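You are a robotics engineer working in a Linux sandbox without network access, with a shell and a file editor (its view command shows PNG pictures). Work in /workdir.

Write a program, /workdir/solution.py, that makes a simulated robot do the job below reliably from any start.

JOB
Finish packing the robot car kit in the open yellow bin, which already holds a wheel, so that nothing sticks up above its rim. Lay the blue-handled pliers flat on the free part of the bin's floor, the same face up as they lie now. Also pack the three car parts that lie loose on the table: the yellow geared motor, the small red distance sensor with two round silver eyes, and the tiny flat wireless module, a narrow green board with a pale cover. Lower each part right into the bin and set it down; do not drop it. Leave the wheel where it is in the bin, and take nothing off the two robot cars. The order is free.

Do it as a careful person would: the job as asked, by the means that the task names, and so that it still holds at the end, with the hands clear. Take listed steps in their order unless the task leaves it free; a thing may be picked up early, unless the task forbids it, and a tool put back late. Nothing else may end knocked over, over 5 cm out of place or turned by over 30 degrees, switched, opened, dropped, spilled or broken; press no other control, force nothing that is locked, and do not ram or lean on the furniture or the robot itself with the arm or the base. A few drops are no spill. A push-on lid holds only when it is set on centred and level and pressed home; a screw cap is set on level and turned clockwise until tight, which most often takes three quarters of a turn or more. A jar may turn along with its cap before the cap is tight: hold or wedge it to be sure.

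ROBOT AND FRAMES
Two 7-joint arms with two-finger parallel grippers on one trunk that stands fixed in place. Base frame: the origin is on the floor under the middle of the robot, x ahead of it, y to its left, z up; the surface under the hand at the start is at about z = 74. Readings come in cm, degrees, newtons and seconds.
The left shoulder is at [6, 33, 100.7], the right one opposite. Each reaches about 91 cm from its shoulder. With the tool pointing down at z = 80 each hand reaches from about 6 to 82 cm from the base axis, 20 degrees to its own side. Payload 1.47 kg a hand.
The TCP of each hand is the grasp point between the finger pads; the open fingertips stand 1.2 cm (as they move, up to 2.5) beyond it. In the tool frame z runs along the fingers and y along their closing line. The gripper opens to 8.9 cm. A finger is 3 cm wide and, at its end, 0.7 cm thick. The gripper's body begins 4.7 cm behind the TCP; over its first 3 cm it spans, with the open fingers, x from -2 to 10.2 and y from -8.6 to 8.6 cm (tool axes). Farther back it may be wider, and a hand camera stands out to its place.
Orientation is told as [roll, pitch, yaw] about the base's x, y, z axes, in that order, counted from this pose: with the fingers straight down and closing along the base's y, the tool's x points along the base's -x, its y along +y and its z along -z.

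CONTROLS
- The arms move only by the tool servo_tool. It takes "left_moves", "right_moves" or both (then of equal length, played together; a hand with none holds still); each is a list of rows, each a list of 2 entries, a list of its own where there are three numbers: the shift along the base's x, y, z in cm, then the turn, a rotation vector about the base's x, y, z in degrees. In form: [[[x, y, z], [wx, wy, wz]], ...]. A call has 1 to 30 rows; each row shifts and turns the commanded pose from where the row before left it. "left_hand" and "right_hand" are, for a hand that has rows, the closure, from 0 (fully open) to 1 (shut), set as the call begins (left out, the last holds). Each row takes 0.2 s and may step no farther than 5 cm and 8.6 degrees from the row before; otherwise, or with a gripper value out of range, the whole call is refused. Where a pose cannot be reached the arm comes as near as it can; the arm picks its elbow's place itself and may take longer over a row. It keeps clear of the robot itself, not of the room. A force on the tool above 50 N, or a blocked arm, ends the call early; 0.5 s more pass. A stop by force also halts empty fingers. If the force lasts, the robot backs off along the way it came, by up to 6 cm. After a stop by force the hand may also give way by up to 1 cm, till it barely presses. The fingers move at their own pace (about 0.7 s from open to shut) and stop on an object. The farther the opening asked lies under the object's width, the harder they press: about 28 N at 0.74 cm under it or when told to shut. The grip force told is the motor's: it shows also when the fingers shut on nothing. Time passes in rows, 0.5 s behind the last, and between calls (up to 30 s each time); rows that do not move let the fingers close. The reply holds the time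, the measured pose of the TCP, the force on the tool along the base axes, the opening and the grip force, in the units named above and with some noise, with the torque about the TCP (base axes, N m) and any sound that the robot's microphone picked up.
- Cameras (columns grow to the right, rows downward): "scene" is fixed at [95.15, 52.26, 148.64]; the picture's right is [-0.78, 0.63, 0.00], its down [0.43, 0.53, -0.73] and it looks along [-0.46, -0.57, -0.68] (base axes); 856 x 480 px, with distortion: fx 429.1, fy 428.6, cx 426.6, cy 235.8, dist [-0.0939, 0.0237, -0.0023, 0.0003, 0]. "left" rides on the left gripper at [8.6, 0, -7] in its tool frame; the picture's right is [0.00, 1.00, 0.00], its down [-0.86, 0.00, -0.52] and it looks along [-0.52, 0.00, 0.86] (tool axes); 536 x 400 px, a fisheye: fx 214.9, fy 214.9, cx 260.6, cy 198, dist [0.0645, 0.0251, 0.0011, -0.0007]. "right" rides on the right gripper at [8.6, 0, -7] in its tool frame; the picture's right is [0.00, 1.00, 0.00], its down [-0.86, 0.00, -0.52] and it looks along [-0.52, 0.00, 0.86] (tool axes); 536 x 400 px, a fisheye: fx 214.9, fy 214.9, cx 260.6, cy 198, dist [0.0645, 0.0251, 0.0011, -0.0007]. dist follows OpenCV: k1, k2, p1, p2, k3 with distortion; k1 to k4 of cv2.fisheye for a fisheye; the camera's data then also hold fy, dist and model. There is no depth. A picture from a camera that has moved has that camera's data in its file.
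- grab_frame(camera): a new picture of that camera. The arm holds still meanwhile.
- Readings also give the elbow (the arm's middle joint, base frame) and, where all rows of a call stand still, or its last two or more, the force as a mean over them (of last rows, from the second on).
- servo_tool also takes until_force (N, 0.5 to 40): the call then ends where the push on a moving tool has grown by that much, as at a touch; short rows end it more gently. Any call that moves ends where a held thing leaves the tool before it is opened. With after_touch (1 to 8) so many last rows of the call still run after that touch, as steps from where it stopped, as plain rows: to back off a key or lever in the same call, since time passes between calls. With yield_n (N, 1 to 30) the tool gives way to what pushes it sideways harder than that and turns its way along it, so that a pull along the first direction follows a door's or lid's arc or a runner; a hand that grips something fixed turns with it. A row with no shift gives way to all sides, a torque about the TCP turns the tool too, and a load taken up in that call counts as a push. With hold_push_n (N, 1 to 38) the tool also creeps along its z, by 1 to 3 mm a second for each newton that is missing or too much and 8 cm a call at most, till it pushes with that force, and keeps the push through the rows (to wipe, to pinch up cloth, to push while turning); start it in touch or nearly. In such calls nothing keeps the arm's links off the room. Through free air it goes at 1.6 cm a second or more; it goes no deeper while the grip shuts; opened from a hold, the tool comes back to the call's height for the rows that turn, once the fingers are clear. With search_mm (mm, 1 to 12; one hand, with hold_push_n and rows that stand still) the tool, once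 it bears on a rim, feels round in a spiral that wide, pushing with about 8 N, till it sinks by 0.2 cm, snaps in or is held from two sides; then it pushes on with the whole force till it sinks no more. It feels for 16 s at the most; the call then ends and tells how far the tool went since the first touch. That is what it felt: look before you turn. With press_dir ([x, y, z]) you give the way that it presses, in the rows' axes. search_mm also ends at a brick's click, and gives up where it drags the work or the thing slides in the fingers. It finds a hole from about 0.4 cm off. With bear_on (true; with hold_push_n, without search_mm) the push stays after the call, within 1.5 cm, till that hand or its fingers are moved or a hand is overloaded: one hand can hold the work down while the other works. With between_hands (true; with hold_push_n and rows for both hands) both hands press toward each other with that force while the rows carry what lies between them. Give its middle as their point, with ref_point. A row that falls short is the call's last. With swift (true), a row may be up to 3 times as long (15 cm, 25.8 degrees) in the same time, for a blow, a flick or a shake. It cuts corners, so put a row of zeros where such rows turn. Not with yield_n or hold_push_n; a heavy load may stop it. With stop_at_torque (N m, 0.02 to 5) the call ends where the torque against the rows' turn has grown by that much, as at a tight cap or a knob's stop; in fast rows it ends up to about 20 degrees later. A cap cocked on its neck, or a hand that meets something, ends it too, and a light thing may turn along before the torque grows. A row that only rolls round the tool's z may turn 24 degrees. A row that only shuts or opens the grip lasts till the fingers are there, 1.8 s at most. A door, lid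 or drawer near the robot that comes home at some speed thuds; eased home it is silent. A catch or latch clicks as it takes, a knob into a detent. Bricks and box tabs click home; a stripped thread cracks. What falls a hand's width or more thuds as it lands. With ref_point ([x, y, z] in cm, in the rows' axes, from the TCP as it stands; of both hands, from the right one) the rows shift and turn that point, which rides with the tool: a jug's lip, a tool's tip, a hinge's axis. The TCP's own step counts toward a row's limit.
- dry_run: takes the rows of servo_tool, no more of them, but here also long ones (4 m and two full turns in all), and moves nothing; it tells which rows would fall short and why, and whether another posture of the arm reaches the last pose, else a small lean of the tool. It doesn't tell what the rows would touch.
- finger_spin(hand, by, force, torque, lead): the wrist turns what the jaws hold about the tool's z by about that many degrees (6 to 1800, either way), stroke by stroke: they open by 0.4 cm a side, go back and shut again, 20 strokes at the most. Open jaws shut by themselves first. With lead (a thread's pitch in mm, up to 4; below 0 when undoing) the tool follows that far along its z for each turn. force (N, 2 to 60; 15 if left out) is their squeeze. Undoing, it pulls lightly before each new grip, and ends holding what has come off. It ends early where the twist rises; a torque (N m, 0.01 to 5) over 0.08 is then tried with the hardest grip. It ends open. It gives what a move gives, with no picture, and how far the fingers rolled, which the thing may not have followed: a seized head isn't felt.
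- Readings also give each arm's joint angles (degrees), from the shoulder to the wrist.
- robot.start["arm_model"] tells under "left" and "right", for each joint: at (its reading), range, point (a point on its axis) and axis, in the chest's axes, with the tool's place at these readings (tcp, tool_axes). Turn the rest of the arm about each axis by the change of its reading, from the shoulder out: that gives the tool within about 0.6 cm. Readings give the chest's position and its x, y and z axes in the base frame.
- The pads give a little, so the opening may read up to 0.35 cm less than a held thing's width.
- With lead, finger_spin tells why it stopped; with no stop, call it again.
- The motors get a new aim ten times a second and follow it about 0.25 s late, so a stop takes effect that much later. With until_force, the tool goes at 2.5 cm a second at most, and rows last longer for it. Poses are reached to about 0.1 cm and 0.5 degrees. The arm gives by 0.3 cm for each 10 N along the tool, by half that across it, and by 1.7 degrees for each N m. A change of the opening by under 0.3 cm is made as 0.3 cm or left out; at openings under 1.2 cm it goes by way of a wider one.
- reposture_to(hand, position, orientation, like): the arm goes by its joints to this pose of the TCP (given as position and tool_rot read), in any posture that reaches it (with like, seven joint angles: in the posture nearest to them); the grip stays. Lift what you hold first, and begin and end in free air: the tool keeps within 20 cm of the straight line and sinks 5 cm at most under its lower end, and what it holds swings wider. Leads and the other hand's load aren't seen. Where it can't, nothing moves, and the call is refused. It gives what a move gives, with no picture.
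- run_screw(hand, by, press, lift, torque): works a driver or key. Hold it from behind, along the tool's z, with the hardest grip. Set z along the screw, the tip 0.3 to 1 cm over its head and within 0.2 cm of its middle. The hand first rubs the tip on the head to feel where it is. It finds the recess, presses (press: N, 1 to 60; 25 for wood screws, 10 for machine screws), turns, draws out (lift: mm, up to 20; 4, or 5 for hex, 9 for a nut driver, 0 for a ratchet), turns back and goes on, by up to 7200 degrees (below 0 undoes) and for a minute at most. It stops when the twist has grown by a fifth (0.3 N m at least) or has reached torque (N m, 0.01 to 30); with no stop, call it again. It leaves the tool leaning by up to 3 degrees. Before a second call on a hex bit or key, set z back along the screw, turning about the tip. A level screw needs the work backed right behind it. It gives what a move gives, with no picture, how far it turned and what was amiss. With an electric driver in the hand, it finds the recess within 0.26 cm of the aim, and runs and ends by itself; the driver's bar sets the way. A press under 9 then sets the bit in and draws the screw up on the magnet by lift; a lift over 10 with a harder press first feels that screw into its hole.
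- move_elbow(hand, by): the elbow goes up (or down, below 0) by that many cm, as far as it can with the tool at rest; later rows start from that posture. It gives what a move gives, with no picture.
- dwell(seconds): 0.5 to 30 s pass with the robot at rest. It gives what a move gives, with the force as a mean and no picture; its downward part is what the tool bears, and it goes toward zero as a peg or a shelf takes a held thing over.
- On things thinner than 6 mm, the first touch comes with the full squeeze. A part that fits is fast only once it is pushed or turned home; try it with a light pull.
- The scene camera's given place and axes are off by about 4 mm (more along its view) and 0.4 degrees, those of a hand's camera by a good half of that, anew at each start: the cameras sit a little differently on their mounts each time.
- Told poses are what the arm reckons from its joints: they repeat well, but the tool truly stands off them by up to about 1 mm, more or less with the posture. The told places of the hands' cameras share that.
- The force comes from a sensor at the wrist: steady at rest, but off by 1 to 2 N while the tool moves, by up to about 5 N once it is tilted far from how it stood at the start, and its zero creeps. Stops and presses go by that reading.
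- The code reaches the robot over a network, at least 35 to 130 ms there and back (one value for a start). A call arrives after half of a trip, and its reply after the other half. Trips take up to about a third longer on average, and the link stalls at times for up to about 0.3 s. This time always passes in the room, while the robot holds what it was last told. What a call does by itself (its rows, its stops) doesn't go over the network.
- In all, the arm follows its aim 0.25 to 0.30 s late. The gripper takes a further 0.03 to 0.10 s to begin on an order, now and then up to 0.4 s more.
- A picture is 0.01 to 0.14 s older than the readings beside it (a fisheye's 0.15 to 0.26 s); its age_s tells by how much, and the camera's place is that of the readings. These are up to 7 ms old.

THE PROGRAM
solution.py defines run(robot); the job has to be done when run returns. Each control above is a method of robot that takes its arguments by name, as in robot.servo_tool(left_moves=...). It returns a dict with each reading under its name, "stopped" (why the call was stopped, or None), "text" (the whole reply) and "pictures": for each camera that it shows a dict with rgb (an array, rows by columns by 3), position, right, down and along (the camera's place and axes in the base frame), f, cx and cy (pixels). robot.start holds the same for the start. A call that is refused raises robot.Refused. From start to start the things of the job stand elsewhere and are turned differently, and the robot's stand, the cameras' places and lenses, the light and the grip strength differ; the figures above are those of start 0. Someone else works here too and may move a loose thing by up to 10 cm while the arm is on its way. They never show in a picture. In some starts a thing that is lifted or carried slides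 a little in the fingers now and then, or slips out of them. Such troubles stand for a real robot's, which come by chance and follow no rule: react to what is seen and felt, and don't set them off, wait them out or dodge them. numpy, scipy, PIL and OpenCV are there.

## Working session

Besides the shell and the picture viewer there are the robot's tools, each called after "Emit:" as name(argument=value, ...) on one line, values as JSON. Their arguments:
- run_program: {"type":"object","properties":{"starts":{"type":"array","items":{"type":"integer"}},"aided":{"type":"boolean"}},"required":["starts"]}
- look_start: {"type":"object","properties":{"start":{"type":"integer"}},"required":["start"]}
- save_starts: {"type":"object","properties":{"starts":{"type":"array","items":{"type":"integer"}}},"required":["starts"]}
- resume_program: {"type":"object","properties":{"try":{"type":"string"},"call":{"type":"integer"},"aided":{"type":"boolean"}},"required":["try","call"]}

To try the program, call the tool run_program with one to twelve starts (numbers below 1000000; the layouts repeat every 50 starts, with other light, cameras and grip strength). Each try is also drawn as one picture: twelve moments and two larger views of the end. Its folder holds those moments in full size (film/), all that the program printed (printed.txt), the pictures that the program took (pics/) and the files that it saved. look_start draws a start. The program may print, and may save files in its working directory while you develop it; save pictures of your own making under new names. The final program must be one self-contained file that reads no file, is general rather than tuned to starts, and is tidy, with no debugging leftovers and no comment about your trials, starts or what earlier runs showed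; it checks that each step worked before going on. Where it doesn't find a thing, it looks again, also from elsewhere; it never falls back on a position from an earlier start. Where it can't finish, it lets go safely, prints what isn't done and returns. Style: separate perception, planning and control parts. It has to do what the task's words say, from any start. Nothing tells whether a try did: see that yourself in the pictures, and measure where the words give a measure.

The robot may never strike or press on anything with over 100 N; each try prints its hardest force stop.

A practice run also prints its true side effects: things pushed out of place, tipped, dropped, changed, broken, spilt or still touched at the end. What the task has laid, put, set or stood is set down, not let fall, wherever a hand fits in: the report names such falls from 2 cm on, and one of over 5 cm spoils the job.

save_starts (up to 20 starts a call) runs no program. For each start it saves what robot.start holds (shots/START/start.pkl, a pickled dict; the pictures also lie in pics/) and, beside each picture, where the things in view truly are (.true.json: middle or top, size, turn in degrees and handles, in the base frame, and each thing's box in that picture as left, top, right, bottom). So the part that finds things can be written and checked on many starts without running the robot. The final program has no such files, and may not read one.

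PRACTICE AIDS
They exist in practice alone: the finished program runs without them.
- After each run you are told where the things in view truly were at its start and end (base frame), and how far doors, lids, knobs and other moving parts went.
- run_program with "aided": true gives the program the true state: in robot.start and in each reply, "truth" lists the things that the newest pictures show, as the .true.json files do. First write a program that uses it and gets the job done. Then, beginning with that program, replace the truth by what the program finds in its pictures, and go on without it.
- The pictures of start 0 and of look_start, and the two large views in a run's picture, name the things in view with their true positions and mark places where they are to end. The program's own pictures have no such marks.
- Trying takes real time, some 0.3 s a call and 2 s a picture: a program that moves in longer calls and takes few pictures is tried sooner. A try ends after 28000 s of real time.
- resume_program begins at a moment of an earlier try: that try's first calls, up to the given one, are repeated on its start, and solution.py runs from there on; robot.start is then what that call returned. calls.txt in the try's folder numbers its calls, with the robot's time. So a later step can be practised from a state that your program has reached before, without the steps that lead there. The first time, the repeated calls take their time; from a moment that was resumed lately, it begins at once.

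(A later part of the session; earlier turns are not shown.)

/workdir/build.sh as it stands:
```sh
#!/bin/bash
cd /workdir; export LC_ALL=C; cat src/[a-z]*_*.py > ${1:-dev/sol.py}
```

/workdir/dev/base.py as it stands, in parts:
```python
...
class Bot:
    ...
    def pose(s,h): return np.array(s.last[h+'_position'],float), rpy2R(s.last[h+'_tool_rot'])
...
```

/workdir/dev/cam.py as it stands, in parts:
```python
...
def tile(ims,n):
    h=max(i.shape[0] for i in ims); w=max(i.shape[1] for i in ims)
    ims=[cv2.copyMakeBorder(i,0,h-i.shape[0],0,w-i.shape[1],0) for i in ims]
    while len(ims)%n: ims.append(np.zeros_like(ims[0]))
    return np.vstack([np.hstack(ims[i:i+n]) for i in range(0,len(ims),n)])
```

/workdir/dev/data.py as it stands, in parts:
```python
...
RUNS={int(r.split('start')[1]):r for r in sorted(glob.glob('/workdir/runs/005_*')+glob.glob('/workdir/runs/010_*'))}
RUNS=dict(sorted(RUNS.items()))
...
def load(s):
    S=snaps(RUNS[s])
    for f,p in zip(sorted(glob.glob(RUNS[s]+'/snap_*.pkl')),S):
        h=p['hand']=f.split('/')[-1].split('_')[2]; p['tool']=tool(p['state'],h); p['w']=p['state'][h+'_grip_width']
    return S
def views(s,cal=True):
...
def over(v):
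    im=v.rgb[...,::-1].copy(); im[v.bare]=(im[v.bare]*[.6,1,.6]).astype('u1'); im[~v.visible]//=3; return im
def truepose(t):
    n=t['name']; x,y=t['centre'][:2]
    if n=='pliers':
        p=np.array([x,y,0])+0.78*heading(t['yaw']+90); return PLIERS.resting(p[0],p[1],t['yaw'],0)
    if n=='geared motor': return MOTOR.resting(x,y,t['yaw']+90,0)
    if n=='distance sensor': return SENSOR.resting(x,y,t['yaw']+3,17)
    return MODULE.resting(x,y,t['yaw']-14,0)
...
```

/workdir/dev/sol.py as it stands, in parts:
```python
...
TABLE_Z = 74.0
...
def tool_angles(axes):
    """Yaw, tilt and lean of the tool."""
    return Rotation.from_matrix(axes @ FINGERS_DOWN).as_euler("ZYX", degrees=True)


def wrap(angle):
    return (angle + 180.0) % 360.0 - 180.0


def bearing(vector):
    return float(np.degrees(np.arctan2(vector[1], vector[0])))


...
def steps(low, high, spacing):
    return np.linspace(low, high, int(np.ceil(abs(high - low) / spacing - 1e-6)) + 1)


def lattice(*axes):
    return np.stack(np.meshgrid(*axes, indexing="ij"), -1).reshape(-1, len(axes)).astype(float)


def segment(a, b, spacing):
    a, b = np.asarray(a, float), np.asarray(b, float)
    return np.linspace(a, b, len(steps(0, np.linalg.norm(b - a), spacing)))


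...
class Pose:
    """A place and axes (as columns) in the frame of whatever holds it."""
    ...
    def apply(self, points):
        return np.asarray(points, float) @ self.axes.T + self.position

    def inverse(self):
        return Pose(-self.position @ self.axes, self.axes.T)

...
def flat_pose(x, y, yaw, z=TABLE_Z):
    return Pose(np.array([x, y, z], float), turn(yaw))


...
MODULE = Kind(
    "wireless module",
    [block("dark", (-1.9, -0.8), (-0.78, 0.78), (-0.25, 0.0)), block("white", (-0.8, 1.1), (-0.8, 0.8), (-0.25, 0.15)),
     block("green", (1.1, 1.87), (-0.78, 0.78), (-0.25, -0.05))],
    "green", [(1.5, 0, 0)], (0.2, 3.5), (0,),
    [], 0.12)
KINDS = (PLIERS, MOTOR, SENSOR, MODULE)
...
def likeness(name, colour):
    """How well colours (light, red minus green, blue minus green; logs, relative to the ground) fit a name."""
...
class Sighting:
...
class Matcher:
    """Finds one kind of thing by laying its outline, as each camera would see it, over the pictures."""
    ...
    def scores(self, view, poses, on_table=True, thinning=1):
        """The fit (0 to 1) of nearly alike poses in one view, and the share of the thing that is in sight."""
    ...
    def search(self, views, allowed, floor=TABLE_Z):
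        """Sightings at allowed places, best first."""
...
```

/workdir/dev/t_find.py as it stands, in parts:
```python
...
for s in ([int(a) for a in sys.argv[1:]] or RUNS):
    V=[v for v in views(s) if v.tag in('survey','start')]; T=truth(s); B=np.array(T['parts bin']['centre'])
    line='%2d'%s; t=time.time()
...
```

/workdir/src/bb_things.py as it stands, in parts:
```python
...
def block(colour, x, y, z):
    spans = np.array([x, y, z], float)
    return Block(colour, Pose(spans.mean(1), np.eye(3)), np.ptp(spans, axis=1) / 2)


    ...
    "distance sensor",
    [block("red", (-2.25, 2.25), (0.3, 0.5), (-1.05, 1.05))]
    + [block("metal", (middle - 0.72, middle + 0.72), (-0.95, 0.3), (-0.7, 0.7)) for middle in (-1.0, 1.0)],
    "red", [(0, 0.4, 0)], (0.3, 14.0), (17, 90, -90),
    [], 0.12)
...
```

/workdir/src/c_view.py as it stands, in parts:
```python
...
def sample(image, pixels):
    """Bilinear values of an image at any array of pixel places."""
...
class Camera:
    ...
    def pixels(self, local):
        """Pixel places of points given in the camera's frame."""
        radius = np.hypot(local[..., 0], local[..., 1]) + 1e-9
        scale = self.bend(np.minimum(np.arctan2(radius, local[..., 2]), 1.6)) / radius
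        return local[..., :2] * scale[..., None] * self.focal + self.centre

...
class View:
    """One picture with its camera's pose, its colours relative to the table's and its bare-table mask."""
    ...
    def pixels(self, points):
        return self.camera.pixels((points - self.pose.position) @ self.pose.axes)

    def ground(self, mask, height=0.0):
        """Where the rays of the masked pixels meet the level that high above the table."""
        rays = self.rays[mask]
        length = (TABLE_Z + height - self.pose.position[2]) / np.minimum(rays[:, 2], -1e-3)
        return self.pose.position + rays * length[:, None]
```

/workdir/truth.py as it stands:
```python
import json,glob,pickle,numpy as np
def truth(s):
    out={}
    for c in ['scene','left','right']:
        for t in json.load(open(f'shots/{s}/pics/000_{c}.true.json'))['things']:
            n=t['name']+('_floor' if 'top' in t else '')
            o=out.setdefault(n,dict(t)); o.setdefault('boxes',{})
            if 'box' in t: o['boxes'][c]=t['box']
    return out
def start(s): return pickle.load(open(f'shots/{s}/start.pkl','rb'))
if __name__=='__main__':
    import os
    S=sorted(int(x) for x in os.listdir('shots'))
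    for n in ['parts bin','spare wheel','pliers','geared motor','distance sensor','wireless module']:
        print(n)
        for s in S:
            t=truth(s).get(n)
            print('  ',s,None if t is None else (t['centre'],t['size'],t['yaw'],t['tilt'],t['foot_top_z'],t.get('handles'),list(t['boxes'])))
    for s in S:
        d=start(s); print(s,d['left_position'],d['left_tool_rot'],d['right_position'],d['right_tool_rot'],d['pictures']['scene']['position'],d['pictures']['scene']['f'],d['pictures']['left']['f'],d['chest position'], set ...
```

```bash
cd /workdir; cat > /tmp/v.py <<'E'
import sys; sys.path.insert(0,'dev')
from data import *
np.set_printoptions(precision=2,suppress=True,linewidth=150)
M={k:Matcher(k) for k in KINDS}
for s in RUNS:
    V=views(s); T=truth(s); S=load(s)
    # offset of told camera vs tool frame
    d=np.mean([np.array(p['position'])-p['tool'].apply([8.58,0,-7.09 if p['hand']=='left' else -7.0]) for p in S],0)
    line='%2d %s'%(s,d[:2])
    for k in KINDS:
        P=truepose(T[k.name]); 
        for v in V:
            if v.tag=='low_'+k.name.split()[-1]:
                F=M[k].search([v],lambda p: np.linalg.norm(p-P.position)<12)
                f=F[0]; line+=' | %s %.2f %s %3.0f %2.0f'%(k.name[:3],f.score,(f.pose.position-P.position)[:2],wrap(bearing(f.pose.axes[:,0])-bearing(P.axes[:,0])),Rotation.from_matrix(f.pose.axes).as_euler('ZYX',degrees=True)[2])
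    print(line)
E
python3 /tmp/v.py
```

```text
 0 [0.11 0.03] | gea 0.83 [-0.08 -0.01]   2  0 | dis 0.88 [-0.32  0.21]  -1 17 | wir 0.90 [-0.06 -0.02]  -1  0
 1 [-0.11  0.02]
 2 [-0.19 -0.01]
 3 [-0.07 -0.16] | gea 0.85 [0.02 0.06]   2  0 | wir 0.88 [ 0.09 -0.05]  -1  0
 4 [-0.15 -0.03] | dis 0.90 [ 0.21 -0.08]  -0 17 | wir 0.89 [0.14 0.12]  -1  0
 6 [-0.14 -0.04] | gea 0.81 [ 0.05 -0.15]   1  0 | dis 0.86 [ 0.16 -0.04]   1 17
 7 [0.12 0.  ]
 8 [ 0.15 -0.  ] | dis 0.87 [ 0.12 -0.33]  -0 17 | wir 0.87 [0.   0.03]  -1  0
12 [-0.   -0.19] | gea 0.82 [-0.07 -0.01]  -1  0
13 [0.01 0.12] | dis 0.89 [-0.01  0.07]  -0 17
14 [-0.08  0.11] | gea 0.84 [0.03 0.07]   1  0 | dis 0.86 [0.15 0.11]  -1 17 | wir 0.89 [-0.09 -0.07]   0  0
15 [0.02 0.16]
16 [-0.06  0.13] | wir 0.89 [ 0.04 -0.01]  -2  0
17 [-0.13  0.04] | dis 0.84 [-0.04  0.07]  -1 17
18 [-0.08 -0.13] | dis 0.84 [0.22 0.13]   0 17
```

```bash
cd /workdir; python3 - <<'E'
s=open('src/bb_things.py').read()
s=s.replace('(-2.25, 2.25), (0.3, 0.5)','(-2.25, 2.25), (0.45, 0.65)').replace('(-0.95, 0.3), (-0.7, 0.7)','(-0.8, 0.45), (-0.7, 0.7)').replace('[(0, 0.4, 0)]','[(0, 0.55, 0)]')
open('src/bb_things.py','w').write(s)
E
cat > src/e_bin.py <<'E'

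def yellow_outline(view):
    """Rays along the outline of the largest yellow patch, where neither the hand nor the frame cuts it."""
    light, red, blue = np.moveaxis(view.colour, -1, 0)
    yellow = np.exp(light - 0.3 * red - 0.2 * blue) * ((np.exp(red) + 1) / 2 - np.exp(blue))
    mask = view.visible & (blue < -0.3) & (red > -0.05) & (red < 0.4)
    mask &= yellow > 0.45 * cv2.dilate(yellow, np.ones((5, 5), np.uint8))
    mask = cv2.morphologyEx(mask.astype(np.uint8), cv2.MORPH_CLOSE, np.ones((5, 5), np.uint8))
    contours = [contour[:, 0] for contour in cv2.findContours(mask, cv2.RETR_EXTERNAL, cv2.CHAIN_APPROX_NONE)[0]
                if cv2.contourArea(contour) > 1500]
    if not contours:
        return np.zeros((0, 3))
    columns, rows = np.vstack(contours)[::4].T
    inner = cv2.erode(view.visible.astype(np.uint8), np.ones((7, 7), np.uint8), borderValue=0) > 0
    return view.rays[rows, columns][inner[rows, columns]]


def edge_gaps(pose, origins, rays, edges):
    """How far each ray passes from the nearest edge of the bin."""
    starts, rays = pose.inverse().apply(origins)[:, None] - edges[:, 0], (rays @ pose.axes)[:, None]
    runs = edges[:, 1] - edges[:, 0]
    starts = starts - (starts * rays).sum(-1, keepdims=True) * rays
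    runs = runs - (runs * rays).sum(-1, keepdims=True) * rays
    share = np.clip((starts * runs).sum(-1) / ((runs * runs).sum(-1) + 1e-9), 0, 1)
    return np.linalg.norm(starts - share[..., None] * runs, axis=-1).min(1)


def fit_bin(views, guesses, scales):
    """The bin's pose whose edges best follow the yellow outlines, and the share of them that it explains."""
    outlines = [yellow_outline(view) for view in views]
    rays = np.vstack(outlines)
    origins = np.vstack([np.tile(view.pose.position, (len(part), 1)) for view, part in zip(views, outlines)])
    if len(rays) < 30:
        return None, 0.0

    def gaps(values, thinning=1):
        return edge_gaps(flat_pose(*values[:2], 5 * values[2]), origins[::thinning], rays[::thinning], BIN_EDGES)

    def settle(values, scale, thinning):
        simplex = values + np.vstack([np.zeros(3), scale * np.eye(3)])
        return minimize(lambda trial: np.log1p((gaps(trial, thinning) / scale) ** 2).mean(), values, method="Nelder-Mead",
                        options={"initial_simplex": simplex, "xatol": 0.05 * scale, "fatol": 1.0})

    results = []
    for guess in guesses:
        values = np.r_[guess.position[:2], bearing(guess.axes[:, 0]) / 5]
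        for scale in scales:
            result = settle(values, scale, 1 + len(rays) // 400)
            values = result.x
        results.append(result)
    values = settle(min(results, key=lambda item: item.fun).x, scales[-1], 1).x
    return flat_pose(*values[:2], 5 * values[2]), float((gaps(values) < 0.4).mean())


def find_bin(views):
    """The bin's pose from several views, or None."""
    places = np.vstack([view.ground((likeness("yellow", view.colour) > 0.6) & view.visible, 6.0) for view in views])
    if len(places) < 2000:
        return None
    middle = np.median(places, axis=0)
    guesses = [flat_pose(middle[0], middle[1], yaw) for yaw in range(0, 360, 45)]
    pose, share = fit_bin(views, guesses, (3.0, 1.0, 0.25))
    return pose if share > 0.5 else None

E
cat >> src/bb_things.py <<'E'
def bin_edges(d=(7.2,11.4,11.4,12.0,6.95,11.1,11.1,6.7,11.4,6.3,12.5)):
    x,yb,yf,h,bx,byb,byf,fh,fy,px,ph=d
    E=[[(x,-yf,h),(x,yb,h)],[(0,yb,h),(x,yb,h)],[(bx,-byf,0),(bx,byb,0)],[(0,byb,0),(bx,byb,0)],[(0,-byf,0),(bx,-byf,0)],
       [(bx,byb,0),(x,yb,h)],[(bx,-byf,0),(x,-yf,h)],[(0,-fy,fh),(px,-fy,fh)],[(px,-fy,fh),(px,-yf,ph)]]
    E=np.array(E,float); return np.vstack([E,E*[-1,1,1]])
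BIN_EDGES=bin_edges()
E
./build.sh
cat > dev/t_bin.py <<'E'
import sys; sys.path.insert(0,'dev')
from data import *
np.set_printoptions(precision=2,suppress=True,linewidth=150)
O=[];R=[];out=[]
for s in RUNS:
    V=views(s); T=truth(s); B=flat_pose(*T['parts bin']['centre'][:2],0); t=time.time()
    f=lambda p: 'None' if p is None else '%5.2f %5.2f %5.1f'%(*(p.position-B.position)[:2],bearing(p.axes[:,0]))
    p=find_bin([v for v in V if v.tag in('survey','start')]); line='%2d %s %.1fs'%(s,f(p),time.time()-t)
    for v in V:
        if v.tag=='bin':
            q,sh=fit_bin([v],[p or B],(0.5,0.2)); line+=' | %s %.2f'%(f(q),sh)
        if v.tag in('bin','survey'):
            r=yellow_outline(v); R.append(r); O.append(np.tile(v.pose.position-B.position,(len(r),1)))
            if s==13 and len(r)>30 and len(out)<6:
                im=v.rgb[...,::-1].copy()
                for e in sol.BIN_EDGES:
                    for q in v.pixels(B.apply(segment(*e,.5))): cv2.circle(im,tuple(q.round().astype(int)),0,(255,0,0),-1)
                for q in v.pixels(v.pose.position+r): cv2.circle(im,tuple(q.round().astype(int)),0,(0,0,255),-1)
                out.append(im[:330])
    print(line)
cv2.imwrite('pics/a.png',tile(out,3))
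if len(sys.argv)>1:
    from scipy.optimize import least_squares
    O=np.vstack(O);R=np.vstack(R); I=Pose(np.zeros(3),np.eye(3)); d0=np.array(bin_edges.__defaults__[0])
    r=least_squares(lambda d: np.r_[edge_gaps(I,O[::2],R[::2],bin_edges(d)),0.3*(d-d0)],d0,loss='cauchy',f_scale=.2); print(r.x)
E
python3 dev/t_bin.py 1
```

```text
 0  0.19 -0.02  -0.1 1.1s |  0.21 -0.48   0.1 0.72 |  0.07  0.04   0.0 0.99 |  0.57 -0.13  -0.4 0.60
 1  0.09  0.16  -0.5 0.8s
 2  0.08  0.05  -0.4 1.2s
 3  0.24  0.23  -0.1 1.1s |  0.50 -0.52   0.2 0.73 |  0.11 -0.05   0.1 0.88 |  0.32 -0.03  -0.1 0.64
 4  0.32  0.22   0.2 1.0s |  0.48 -0.32  -0.0 0.74 |  0.24  0.12  -0.2 0.96 |  0.37 -0.02  -0.4 0.58
 6  0.29  0.02  -0.6 0.9s |  0.36 -0.37   0.0 0.74 |  0.05  0.03   0.0 0.99 |  0.38  0.41  -0.4 0.64
 7  0.03  0.07   0.1 0.8s
 8  0.19 -0.21   0.2 0.9s |  0.19 -0.35   0.0 0.74 |  0.14 -0.16   0.1 0.75 |  0.55  0.58  -0.6 0.60
12  0.27  0.03  -0.6 1.1s |  0.30 -0.30  -0.2 0.75 |  0.02  0.12   0.0 0.90 |  0.28  0.17  -0.4 0.66
13  0.36 -0.03  -0.3 1.1s |  0.25 -0.38   0.0 0.73 |  0.03 -0.02  -0.3 0.87 |  0.38  0.41  -0.6 0.60
14  0.10  0.11  -0.0 1.3s |  0.20 -0.37  -0.0 0.73 | -0.02  0.04   0.0 0.93 |  0.22  0.45  -0.2 0.64
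15  0.04 -0.06   0.1 0.8s
16  0.31  0.23  -0.1 1.1s |  0.44 -0.39   0.0 0.73 |  0.24 -0.08  -0.2 0.67 |  0.40 -0.00  -0.2 0.63
17  0.21  0.05  -0.2 1.1s |  0.29 -0.34   0.0 0.73 |  0.05 -0.03  -0.1 0.80 |  0.37  0.40  -0.5 0.57
18  0.18  0.10  -0.3 1.0s |  0.25 -0.34   0.1 0.74 | -0.04  0.04   0.2 0.89 |  0.21  0.40  -0.5 0.64
[ 7.47 11.65 11.2  12.29  7.11 11.14 11.    6.36 11.75  6.49 94.44]
```

View /workdir/pics/a.png

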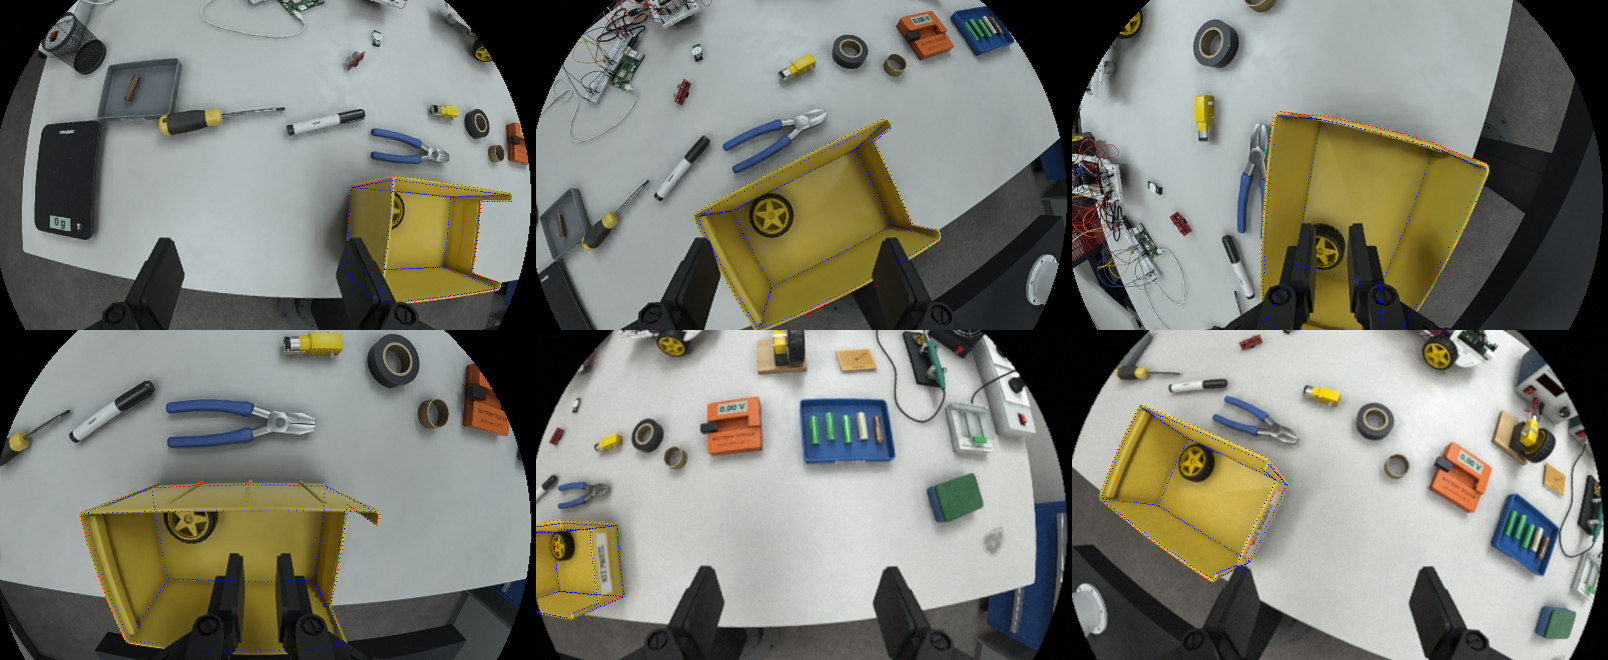

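```bash
cd /workdir; sed -i 's/d=(7.2,11.4,11.4,12.0,6.95,11.1,11.1,6.7,11.4,6.3,12.5)/d=(7.45,11.65,11.3,12.3,7.1,11.15,11.0,6.5,11.6,6.4,12.5)/' src/bb_things.py; sed -i 's/(px,-yf,ph)\]\]/(px,-yf,h)]]/' src/bb_things.py; ./build.sh
cat > /tmp/v.py <<'E'
import sys; sys.path.insert(0,'dev')
from data import *
out=[]
V=views(13); T=truth(13); B=flat_pose(*T['parts bin']['centre'][:2],0)
for v in V:
    if v.tag=='bin':
        r=yellow_outline(v); g=edge_gaps(B,np.tile(v.pose.position,(len(r),1)),r,sol.BIN_EDGES)
        im=cv2.resize(v.rgb[...,::-1],None,fx=2,fy=2); im[cv2.resize((~v.visible).astype('u1'),None,fx=2,fy=2)>0]+=20
        for e in sol.BIN_EDGES:
            for q in v.pixels(B.apply(segment(*e,.3))): cv2.circle(im,tuple((2*q+.5).round().astype(int)),0,(255,0,0),-1)
        for q,d in zip(v.pixels(v.pose.position+r),g): cv2.circle(im,tuple((2*q+.5).round().astype(int)),1,(0,0,255) if d>.3 else (0,255,0),-1)
        out.append(im[150:660,260:1000])
cv2.imwrite('pics/a.png',tile(out[::2],2))
E
python3 /tmp/v.py
```

```text
(no output)
```

View /workdir/pics/a.png

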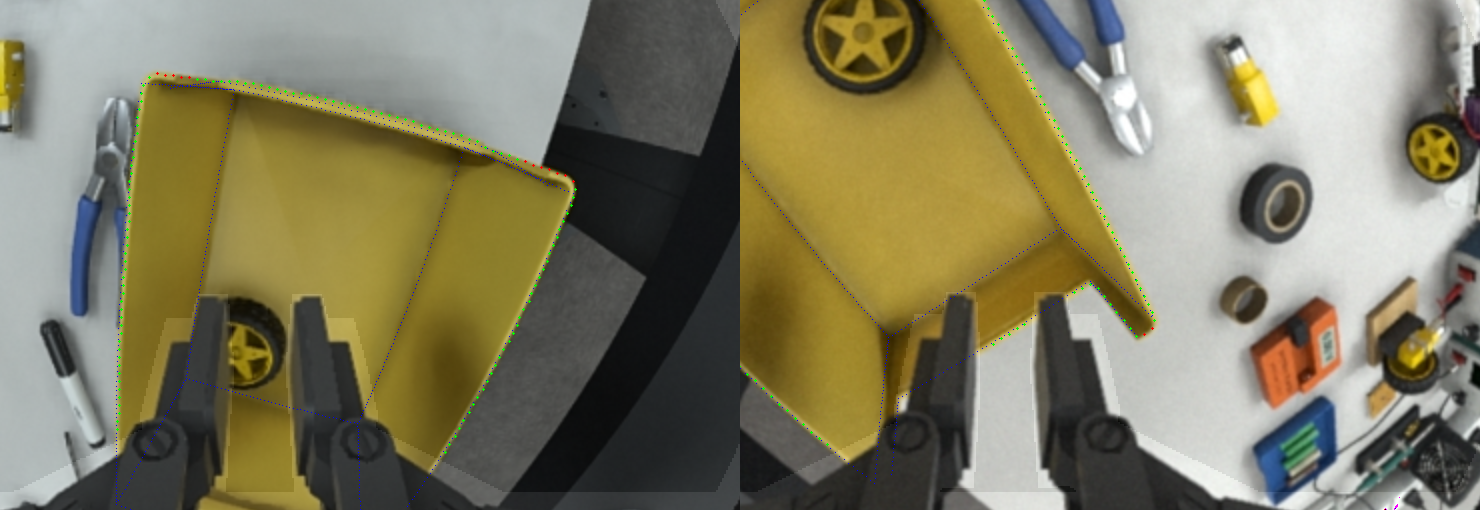

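```bash
cd /workdir; sed -i 's/d=(7.45,11.65,11.3,12.3,7.1,11.15,11.0,6.5,11.6,6.4,12.5)/d=(7.45,11.65,11.65,12.3,7.1,11.15,11.15,6.5,11.6,6.4,12.5)/' src/bb_things.py; ./build.sh; python3 dev/t_bin.py 1
```

```text
 0  0.02 -0.12   0.2 1.1s | -0.11 -0.28   0.0 0.97 | -0.10 -0.08  -0.1 0.99 |  0.23 -0.02   0.2 0.99
 1 -0.01 -0.04  -0.3 0.8s
 2  0.00 -0.16  -0.1 1.2s
 3  0.10 -0.02  -0.0 1.1s |  0.11 -0.32   0.1 0.99 | -0.08 -0.03   0.0 1.00 |  0.02  0.05   0.3 0.99
 4  0.27  0.01  -0.1 1.0s |  0.12 -0.12   0.1 1.00 |  0.06  0.11  -0.3 1.00 |  0.10  0.01  -0.1 1.00
 6  0.23 -0.09  -0.4 1.0s |  0.00 -0.17   0.2 1.00 | -0.15 -0.05  -0.2 0.99 |  0.11 -0.02  -0.2 1.00
 7 -0.09 -0.12   0.0 0.8s
 8  0.08 -0.23   0.0 0.9s | -0.12 -0.15   0.1 1.00 | -0.05 -0.10   0.1 0.99 |  0.23  0.20  -0.1 0.99
12  0.20 -0.08  -0.2 1.0s | -0.01 -0.10  -0.0 1.00 | -0.17  0.12  -0.1 1.00 |  0.04 -0.03  -0.3 0.99
13  0.16 -0.10   0.0 1.1s | -0.07 -0.17   0.2 1.00 | -0.17  0.00  -0.3 0.99 |  0.09 -0.02  -0.3 1.00
14 -0.06  0.03   0.1 1.1s | -0.14 -0.17   0.1 0.98 | -0.21  0.03  -0.1 0.99 | -0.05  0.11   0.2 1.00
15 -0.06 -0.22   0.2 0.7s
16  0.23 -0.05   0.1 0.9s |  0.06 -0.19   0.1 0.99 |  0.05 -0.03  -0.2 0.87 |  0.13  0.09   0.0 0.99
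17  0.05  0.04   0.1 1.0s | -0.03 -0.14   0.1 0.98 | -0.14  0.01  -0.1 0.99 |  0.07 -0.02  -0.1 0.91
18 -0.05  0.05   0.0 1.0s | -0.08 -0.13   0.2 1.00 | -0.23  0.04   0.0 0.99 | -0.06 -0.01  -0.3 0.99
[ 7.47 11.64 11.74 12.29  7.11 11.14 11.01  6.36 11.75  6.51 12.5 ]
```

```bash
cd /workdir; python3 - <<'E'
s=open('src/bb_things.py').read()
s=s[:s.index("def bin_edges")]
s+='''# The bin, in a frame on the table under its middle; its low front faces -y.
RIM_HEIGHT = 12.3
FLOOR_HEIGHT = 0.4
BIN_EDGES = np.array([
    [(7.47, -11.74, 12.3), (7.47, 11.65, 12.3)], [(0, 11.65, 12.3), (7.47, 11.65, 12.3)],
    [(7.11, -11.01, 0), (7.11, 11.14, 0)], [(0, 11.14, 0), (7.11, 11.14, 0)], [(0, -11.01, 0), (7.11, -11.01, 0)],
    [(7.11, 11.14, 0), (7.47, 11.65, 12.3)], [(7.11, -11.01, 0), (7.47, -11.74, 12.3)],
    [(0, -11.75, 6.36), (6.5, -11.75, 6.36)], [(6.5, -11.75, 6.36), (6.5, -11.74, 12.3)]])
BIN_EDGES = np.vstack([BIN_EDGES, BIN_EDGES * [-1, 1, 1]])
BIN_WALLS = [block("yellow", *spans) for spans in (
    ((6.85, 7.5), (-11.7, 11.7), (-1, 12.5)), ((-7.5, -6.85), (-11.7, 11.7), (-1, 12.5)),
    ((-7, 7), (11.0, 11.7), (-1, 12.5)), ((-7, 7), (9.3, 11.1), (9.5, 11.3)), ((-7, 7), (-11.7, -10.9), (-1, 6.8)),
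    ((6.3, 7.2), (-11.7, -11.0), (-1, 12.5)), ((-7.2, -6.3), (-11.7, -11.0), (-1, 12.5)))]
WHEEL_RADIUS = 3.3
WHEEL_HEIGHT = 2.9

'''
open('src/bb_things.py','w').write(s)
E
cat > src/f_space.py <<'E'

class Field:
    """Distances to the nearest obstacle on a grid; outside the grid the nearest cell counts."""

    def __init__(self, origin, cell, values):
        self.origin, self.cell, self.values = np.asarray(origin, float), cell, values.astype(np.float32)

    def __call__(self, points):
        places = ((points - self.origin) / self.cell).reshape(-1, 3).T
        return ndimage.map_coordinates(self.values, places, order=1, mode="nearest").reshape(points.shape[:-1])


class Clutter:
    """The room that other things may take up: all that no camera has looked through onto the bare table."""
    CELL = 0.5
    LOW = np.array([10.25, -62.25, TABLE_Z + 0.25])
    HIGH = np.array([115.25, 62.25, TABLE_Z + 31.25])
    TALLEST = 21.0
    OVERHANG = 14.0

    def __init__(self):
        self.axes = [steps(low, high, self.CELL) for low, high in zip(self.LOW, self.HIGH)]
        self.solid = np.ones([len(axis) for axis in self.axes], bool)
        self.solid[:, :, self.axes[2] > TABLE_Z + self.TALLEST] = False
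        self.table = np.zeros(self.solid.shape[:2], bool)
        self.cached = None

    def carve(self, view, sightings, bin_pose):
        """Clear what a view shows to be empty. The bin and the things to pack are kept apart, as models."""
        empty = view.bare.astype(np.uint8)
        for sighting in sightings:
            patch = np.zeros_like(empty)
            outline = view.pixels(sighting.pose.apply(sighting.kind.points(20.0)))
            cv2.fillConvexPoly(patch, cv2.convexHull(outline.round().astype(np.int32)), 1)
            empty |= cv2.dilate(patch, cv2.getStructuringElement(cv2.MORPH_ELLIPSE, (15, 15)))
        yellow = cv2.dilate((likeness("yellow", view.colour) > 0.4).astype(np.uint8), np.ones((9, 9), np.uint8))
        cells = np.argwhere(self.solid)
        points = (self.LOW + cells * self.CELL).astype(np.float32)
        offsets = points - view.pose.position
        ranges = np.linalg.norm(offsets, axis=1)
        near = (ranges < 60) & (offsets[:, 2] < -0.3 * ranges)
        cells, points, offsets, ranges = cells[near], points[near], offsets[near], ranges[near]
        if not len(cells):
            return
        pixels = view.pixels(points)
        needed = np.maximum(0.2 * view.camera.focal[0] / ranges, 1.0)

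        def inside(mask):
            return sample(cv2.distanceTransform(mask * view.visible, cv2.DIST_L2, 3), pixels) > needed

        free = inside(empty)
        self.table[tuple(cells[free & (cells[:, 2] == 0), :2].T)] = True
        rim_level = points + offsets * ((TABLE_Z + RIM_HEIGHT / 2 - points[:, 2]) / offsets[:, 2])[:, None]
        towards_bin = (np.abs(bin_pose.inverse().apply(rim_level)[:, :2]) < [14, 18]).all(1)
        free |= towards_bin & (points[:, 2] > TABLE_Z + RIM_HEIGHT) & inside(empty | yellow)
        self.solid[tuple(cells[free].T)] = False
        self.cached = None

    def obstacles(self, bin_pose):
        """Solid cells near something that stands on the table."""
        columns = lattice(self.axes[0], self.axes[1], [TABLE_Z])
        local = np.abs(bin_pose.inverse().apply(columns)[:, :2]).reshape(self.table.shape + (2,))
        under_bin = (local < [9.5, 13.7]).all(2)
        top = np.zeros(self.table.shape, np.uint8)
        cv2.fillConvexPoly(top, cv2.convexHull(np.argwhere(self.table)[:, ::-1].astype(np.int32)), 1)
        standing = self.solid[:, :, 0] & (cv2.erode(top, np.ones((9, 9), np.uint8)) > 0) & ~under_bin
        apart = ndimage.distance_transform_edt(~standing) * self.CELL
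        overhang = np.minimum(self.OVERHANG, 1.0 + 3.0 * (self.axes[2] - TABLE_Z))
        return self.solid & (apart[..., None] < overhang) & ~under_bin[..., None]

    def field(self, bin_pose):
        if self.cached is None:
            distances = ndimage.distance_transform_edt(~self.obstacles(bin_pose)) * self.CELL
            self.cached = Field(self.LOW, self.CELL, distances)
        return self.cached

E
./build.sh
cat > dev/t_space.py <<'E'
import sys; sys.path.insert(0,'dev')
from data import *
def heights(C,B):
    o=C.obstacles(B); h=(o*(np.arange(o.shape[2])+1)).max(2)*C.CELL
    im=cv2.applyColorMap((h*12).clip(0,255).astype('u1'),cv2.COLORMAP_JET); im[h==0]=255; im[(h==0)&~C.table]=200
    return cv2.resize(im[::-1,::-1],None,fx=2,fy=2,interpolation=cv2.INTER_NEAREST)
def px(C,p): return (int((C.HIGH[1]-p[1])*4),int((C.HIGH[0]-p[0])*4))
if __name__=='__main__':
  out=[]
  for s in (1,15,4,13,2,16):
    V=[v for v in views(s) if v.tag in('survey','start')]; T=truth(s); B=flat_pose(*T['parts bin']['centre'][:2],0)
    S=[Sighting(k,truepose(T[k.name]),1) for k in KINDS]
    C=Clutter(); t=time.time()
    for v in V: C.carve(v,S,B)
    t1=time.time(); C.field(B); print(t1-t,time.time()-t1)
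    im=heights(C,B)
    for g in S:
        for p in g.pose.apply(g.kind.points()): cv2.circle(im,px(C,p),0,(255,0,255))
    for p in B.apply(np.vstack([segment(*e,.3) for e in BIN_EDGES])): cv2.circle(im,px(C,p),0,(0,0,0))
    out.append(im)
  cv2.imwrite('pics/a.png',tile(out,3))
E
python3 dev/t_space.py
```

```text
2.215937852859497 0.3749206066131592
2.259352445602417 0.3161776065826416
1.8058600425720215 0.24208521842956543
1.7470040321350098 0.37650060653686523
1.7182316780090332 0.26572418212890625
1.7967278957366943 0.2586486339569092
```

View /workdir/pics/a.png

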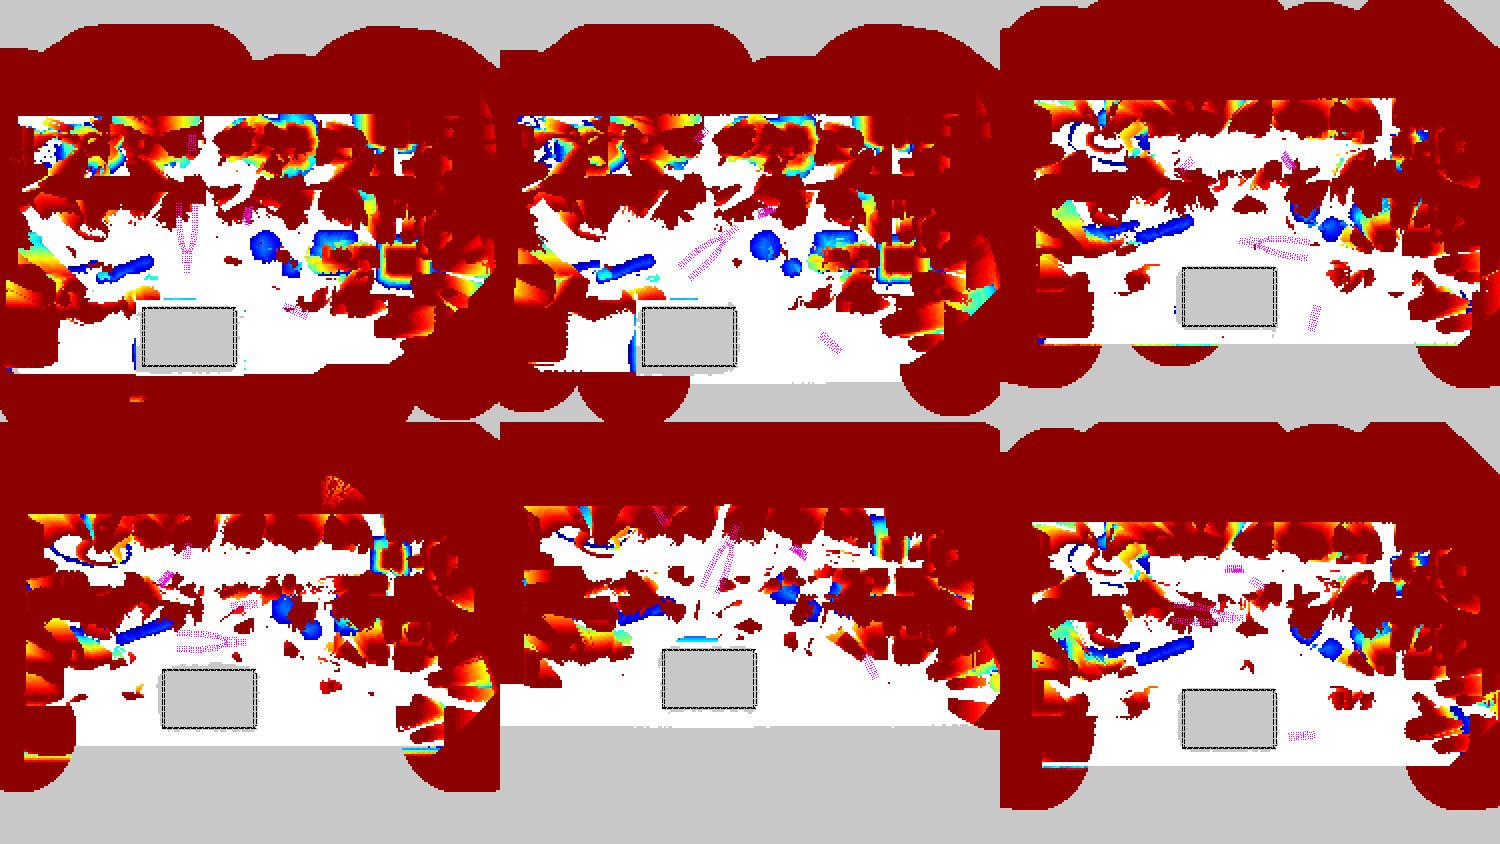

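```bash
cd /workdir; cat > /tmp/v.py <<'E'
import sys; sys.path.insert(0,'dev')
from data import *
import data
np.set_printoptions(precision=2,suppress=True,linewidth=150)
V0=views(7); cam=V0[0].camera
data.RUNS[7]='/workdir/runs/006_start7'; S=load(7); M=Matcher(MODULE); P=truepose(truth(7)['wireless module']); out=[]
for p in S[:6]:
    v=View(cam,p,p['tool'],p['w']); v.rgb=p['rgb']
    F=M.search([v],lambda q: np.linalg.norm(q-P.position)<20)
    print(p['hand'],v.pose.position-P.position,tool_angles(p['tool'].axes),M.scores(v,[P]),[(round(f.score,2),(f.pose.position-P.position)[:2]) for f in F[:2]])
    im=over(v); cv2.circle(im,tuple(v.pixels(P.position).astype(int)),22,(255,0,255)); out.append(im[:300])
cv2.imwrite('pics/a.png',tile(out,3))
E
python3 /tmp/v.py
```

```text
left [-13.71  -0.43  22.4 ] [164.8  50.   -0.1] (array([0.2]), array([1.])) [(0.48, array([ 0.31, 14.69])), (0.45, array([-1.18, 16.24]))]
left [-11.74 -10.4   21.47] [179.7  50.1  -0.3] (array([0.26]), array([1.])) [(0.5, array([ 3.73, 17.09]))]
left [-17.57  -0.3   15.52] [ -0.1 -15.1   0. ] (array([0.39]), array([1.])) [(0.55, array([-2.98, 16.99])), (0.55, array([-2.93, 17.01]))]
left [-17.58 -10.44  11.57] [  0.1 -10.    0. ] (array([0.59]), array([0.1])) [(0.56, array([-2.78, 16.72])), (0.46, array([-0.32, 13.7 ]))]
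left [-15.57   9.59  11.55] [-25.3  -9.8  -0.1] (array([0.54]), array([1.])) [(0.56, array([ 0.21, -0.09])), (0.53, array([ 2.65, 14.9 ]))]
left [-13.63 -18.31  17.61] [30.2  0.2 -0.1] (array([0.67]), array([0.68])) [(0.77, array([0.19, 0.2 ])), (0.54, array([-2.86, 17.31]))]
```

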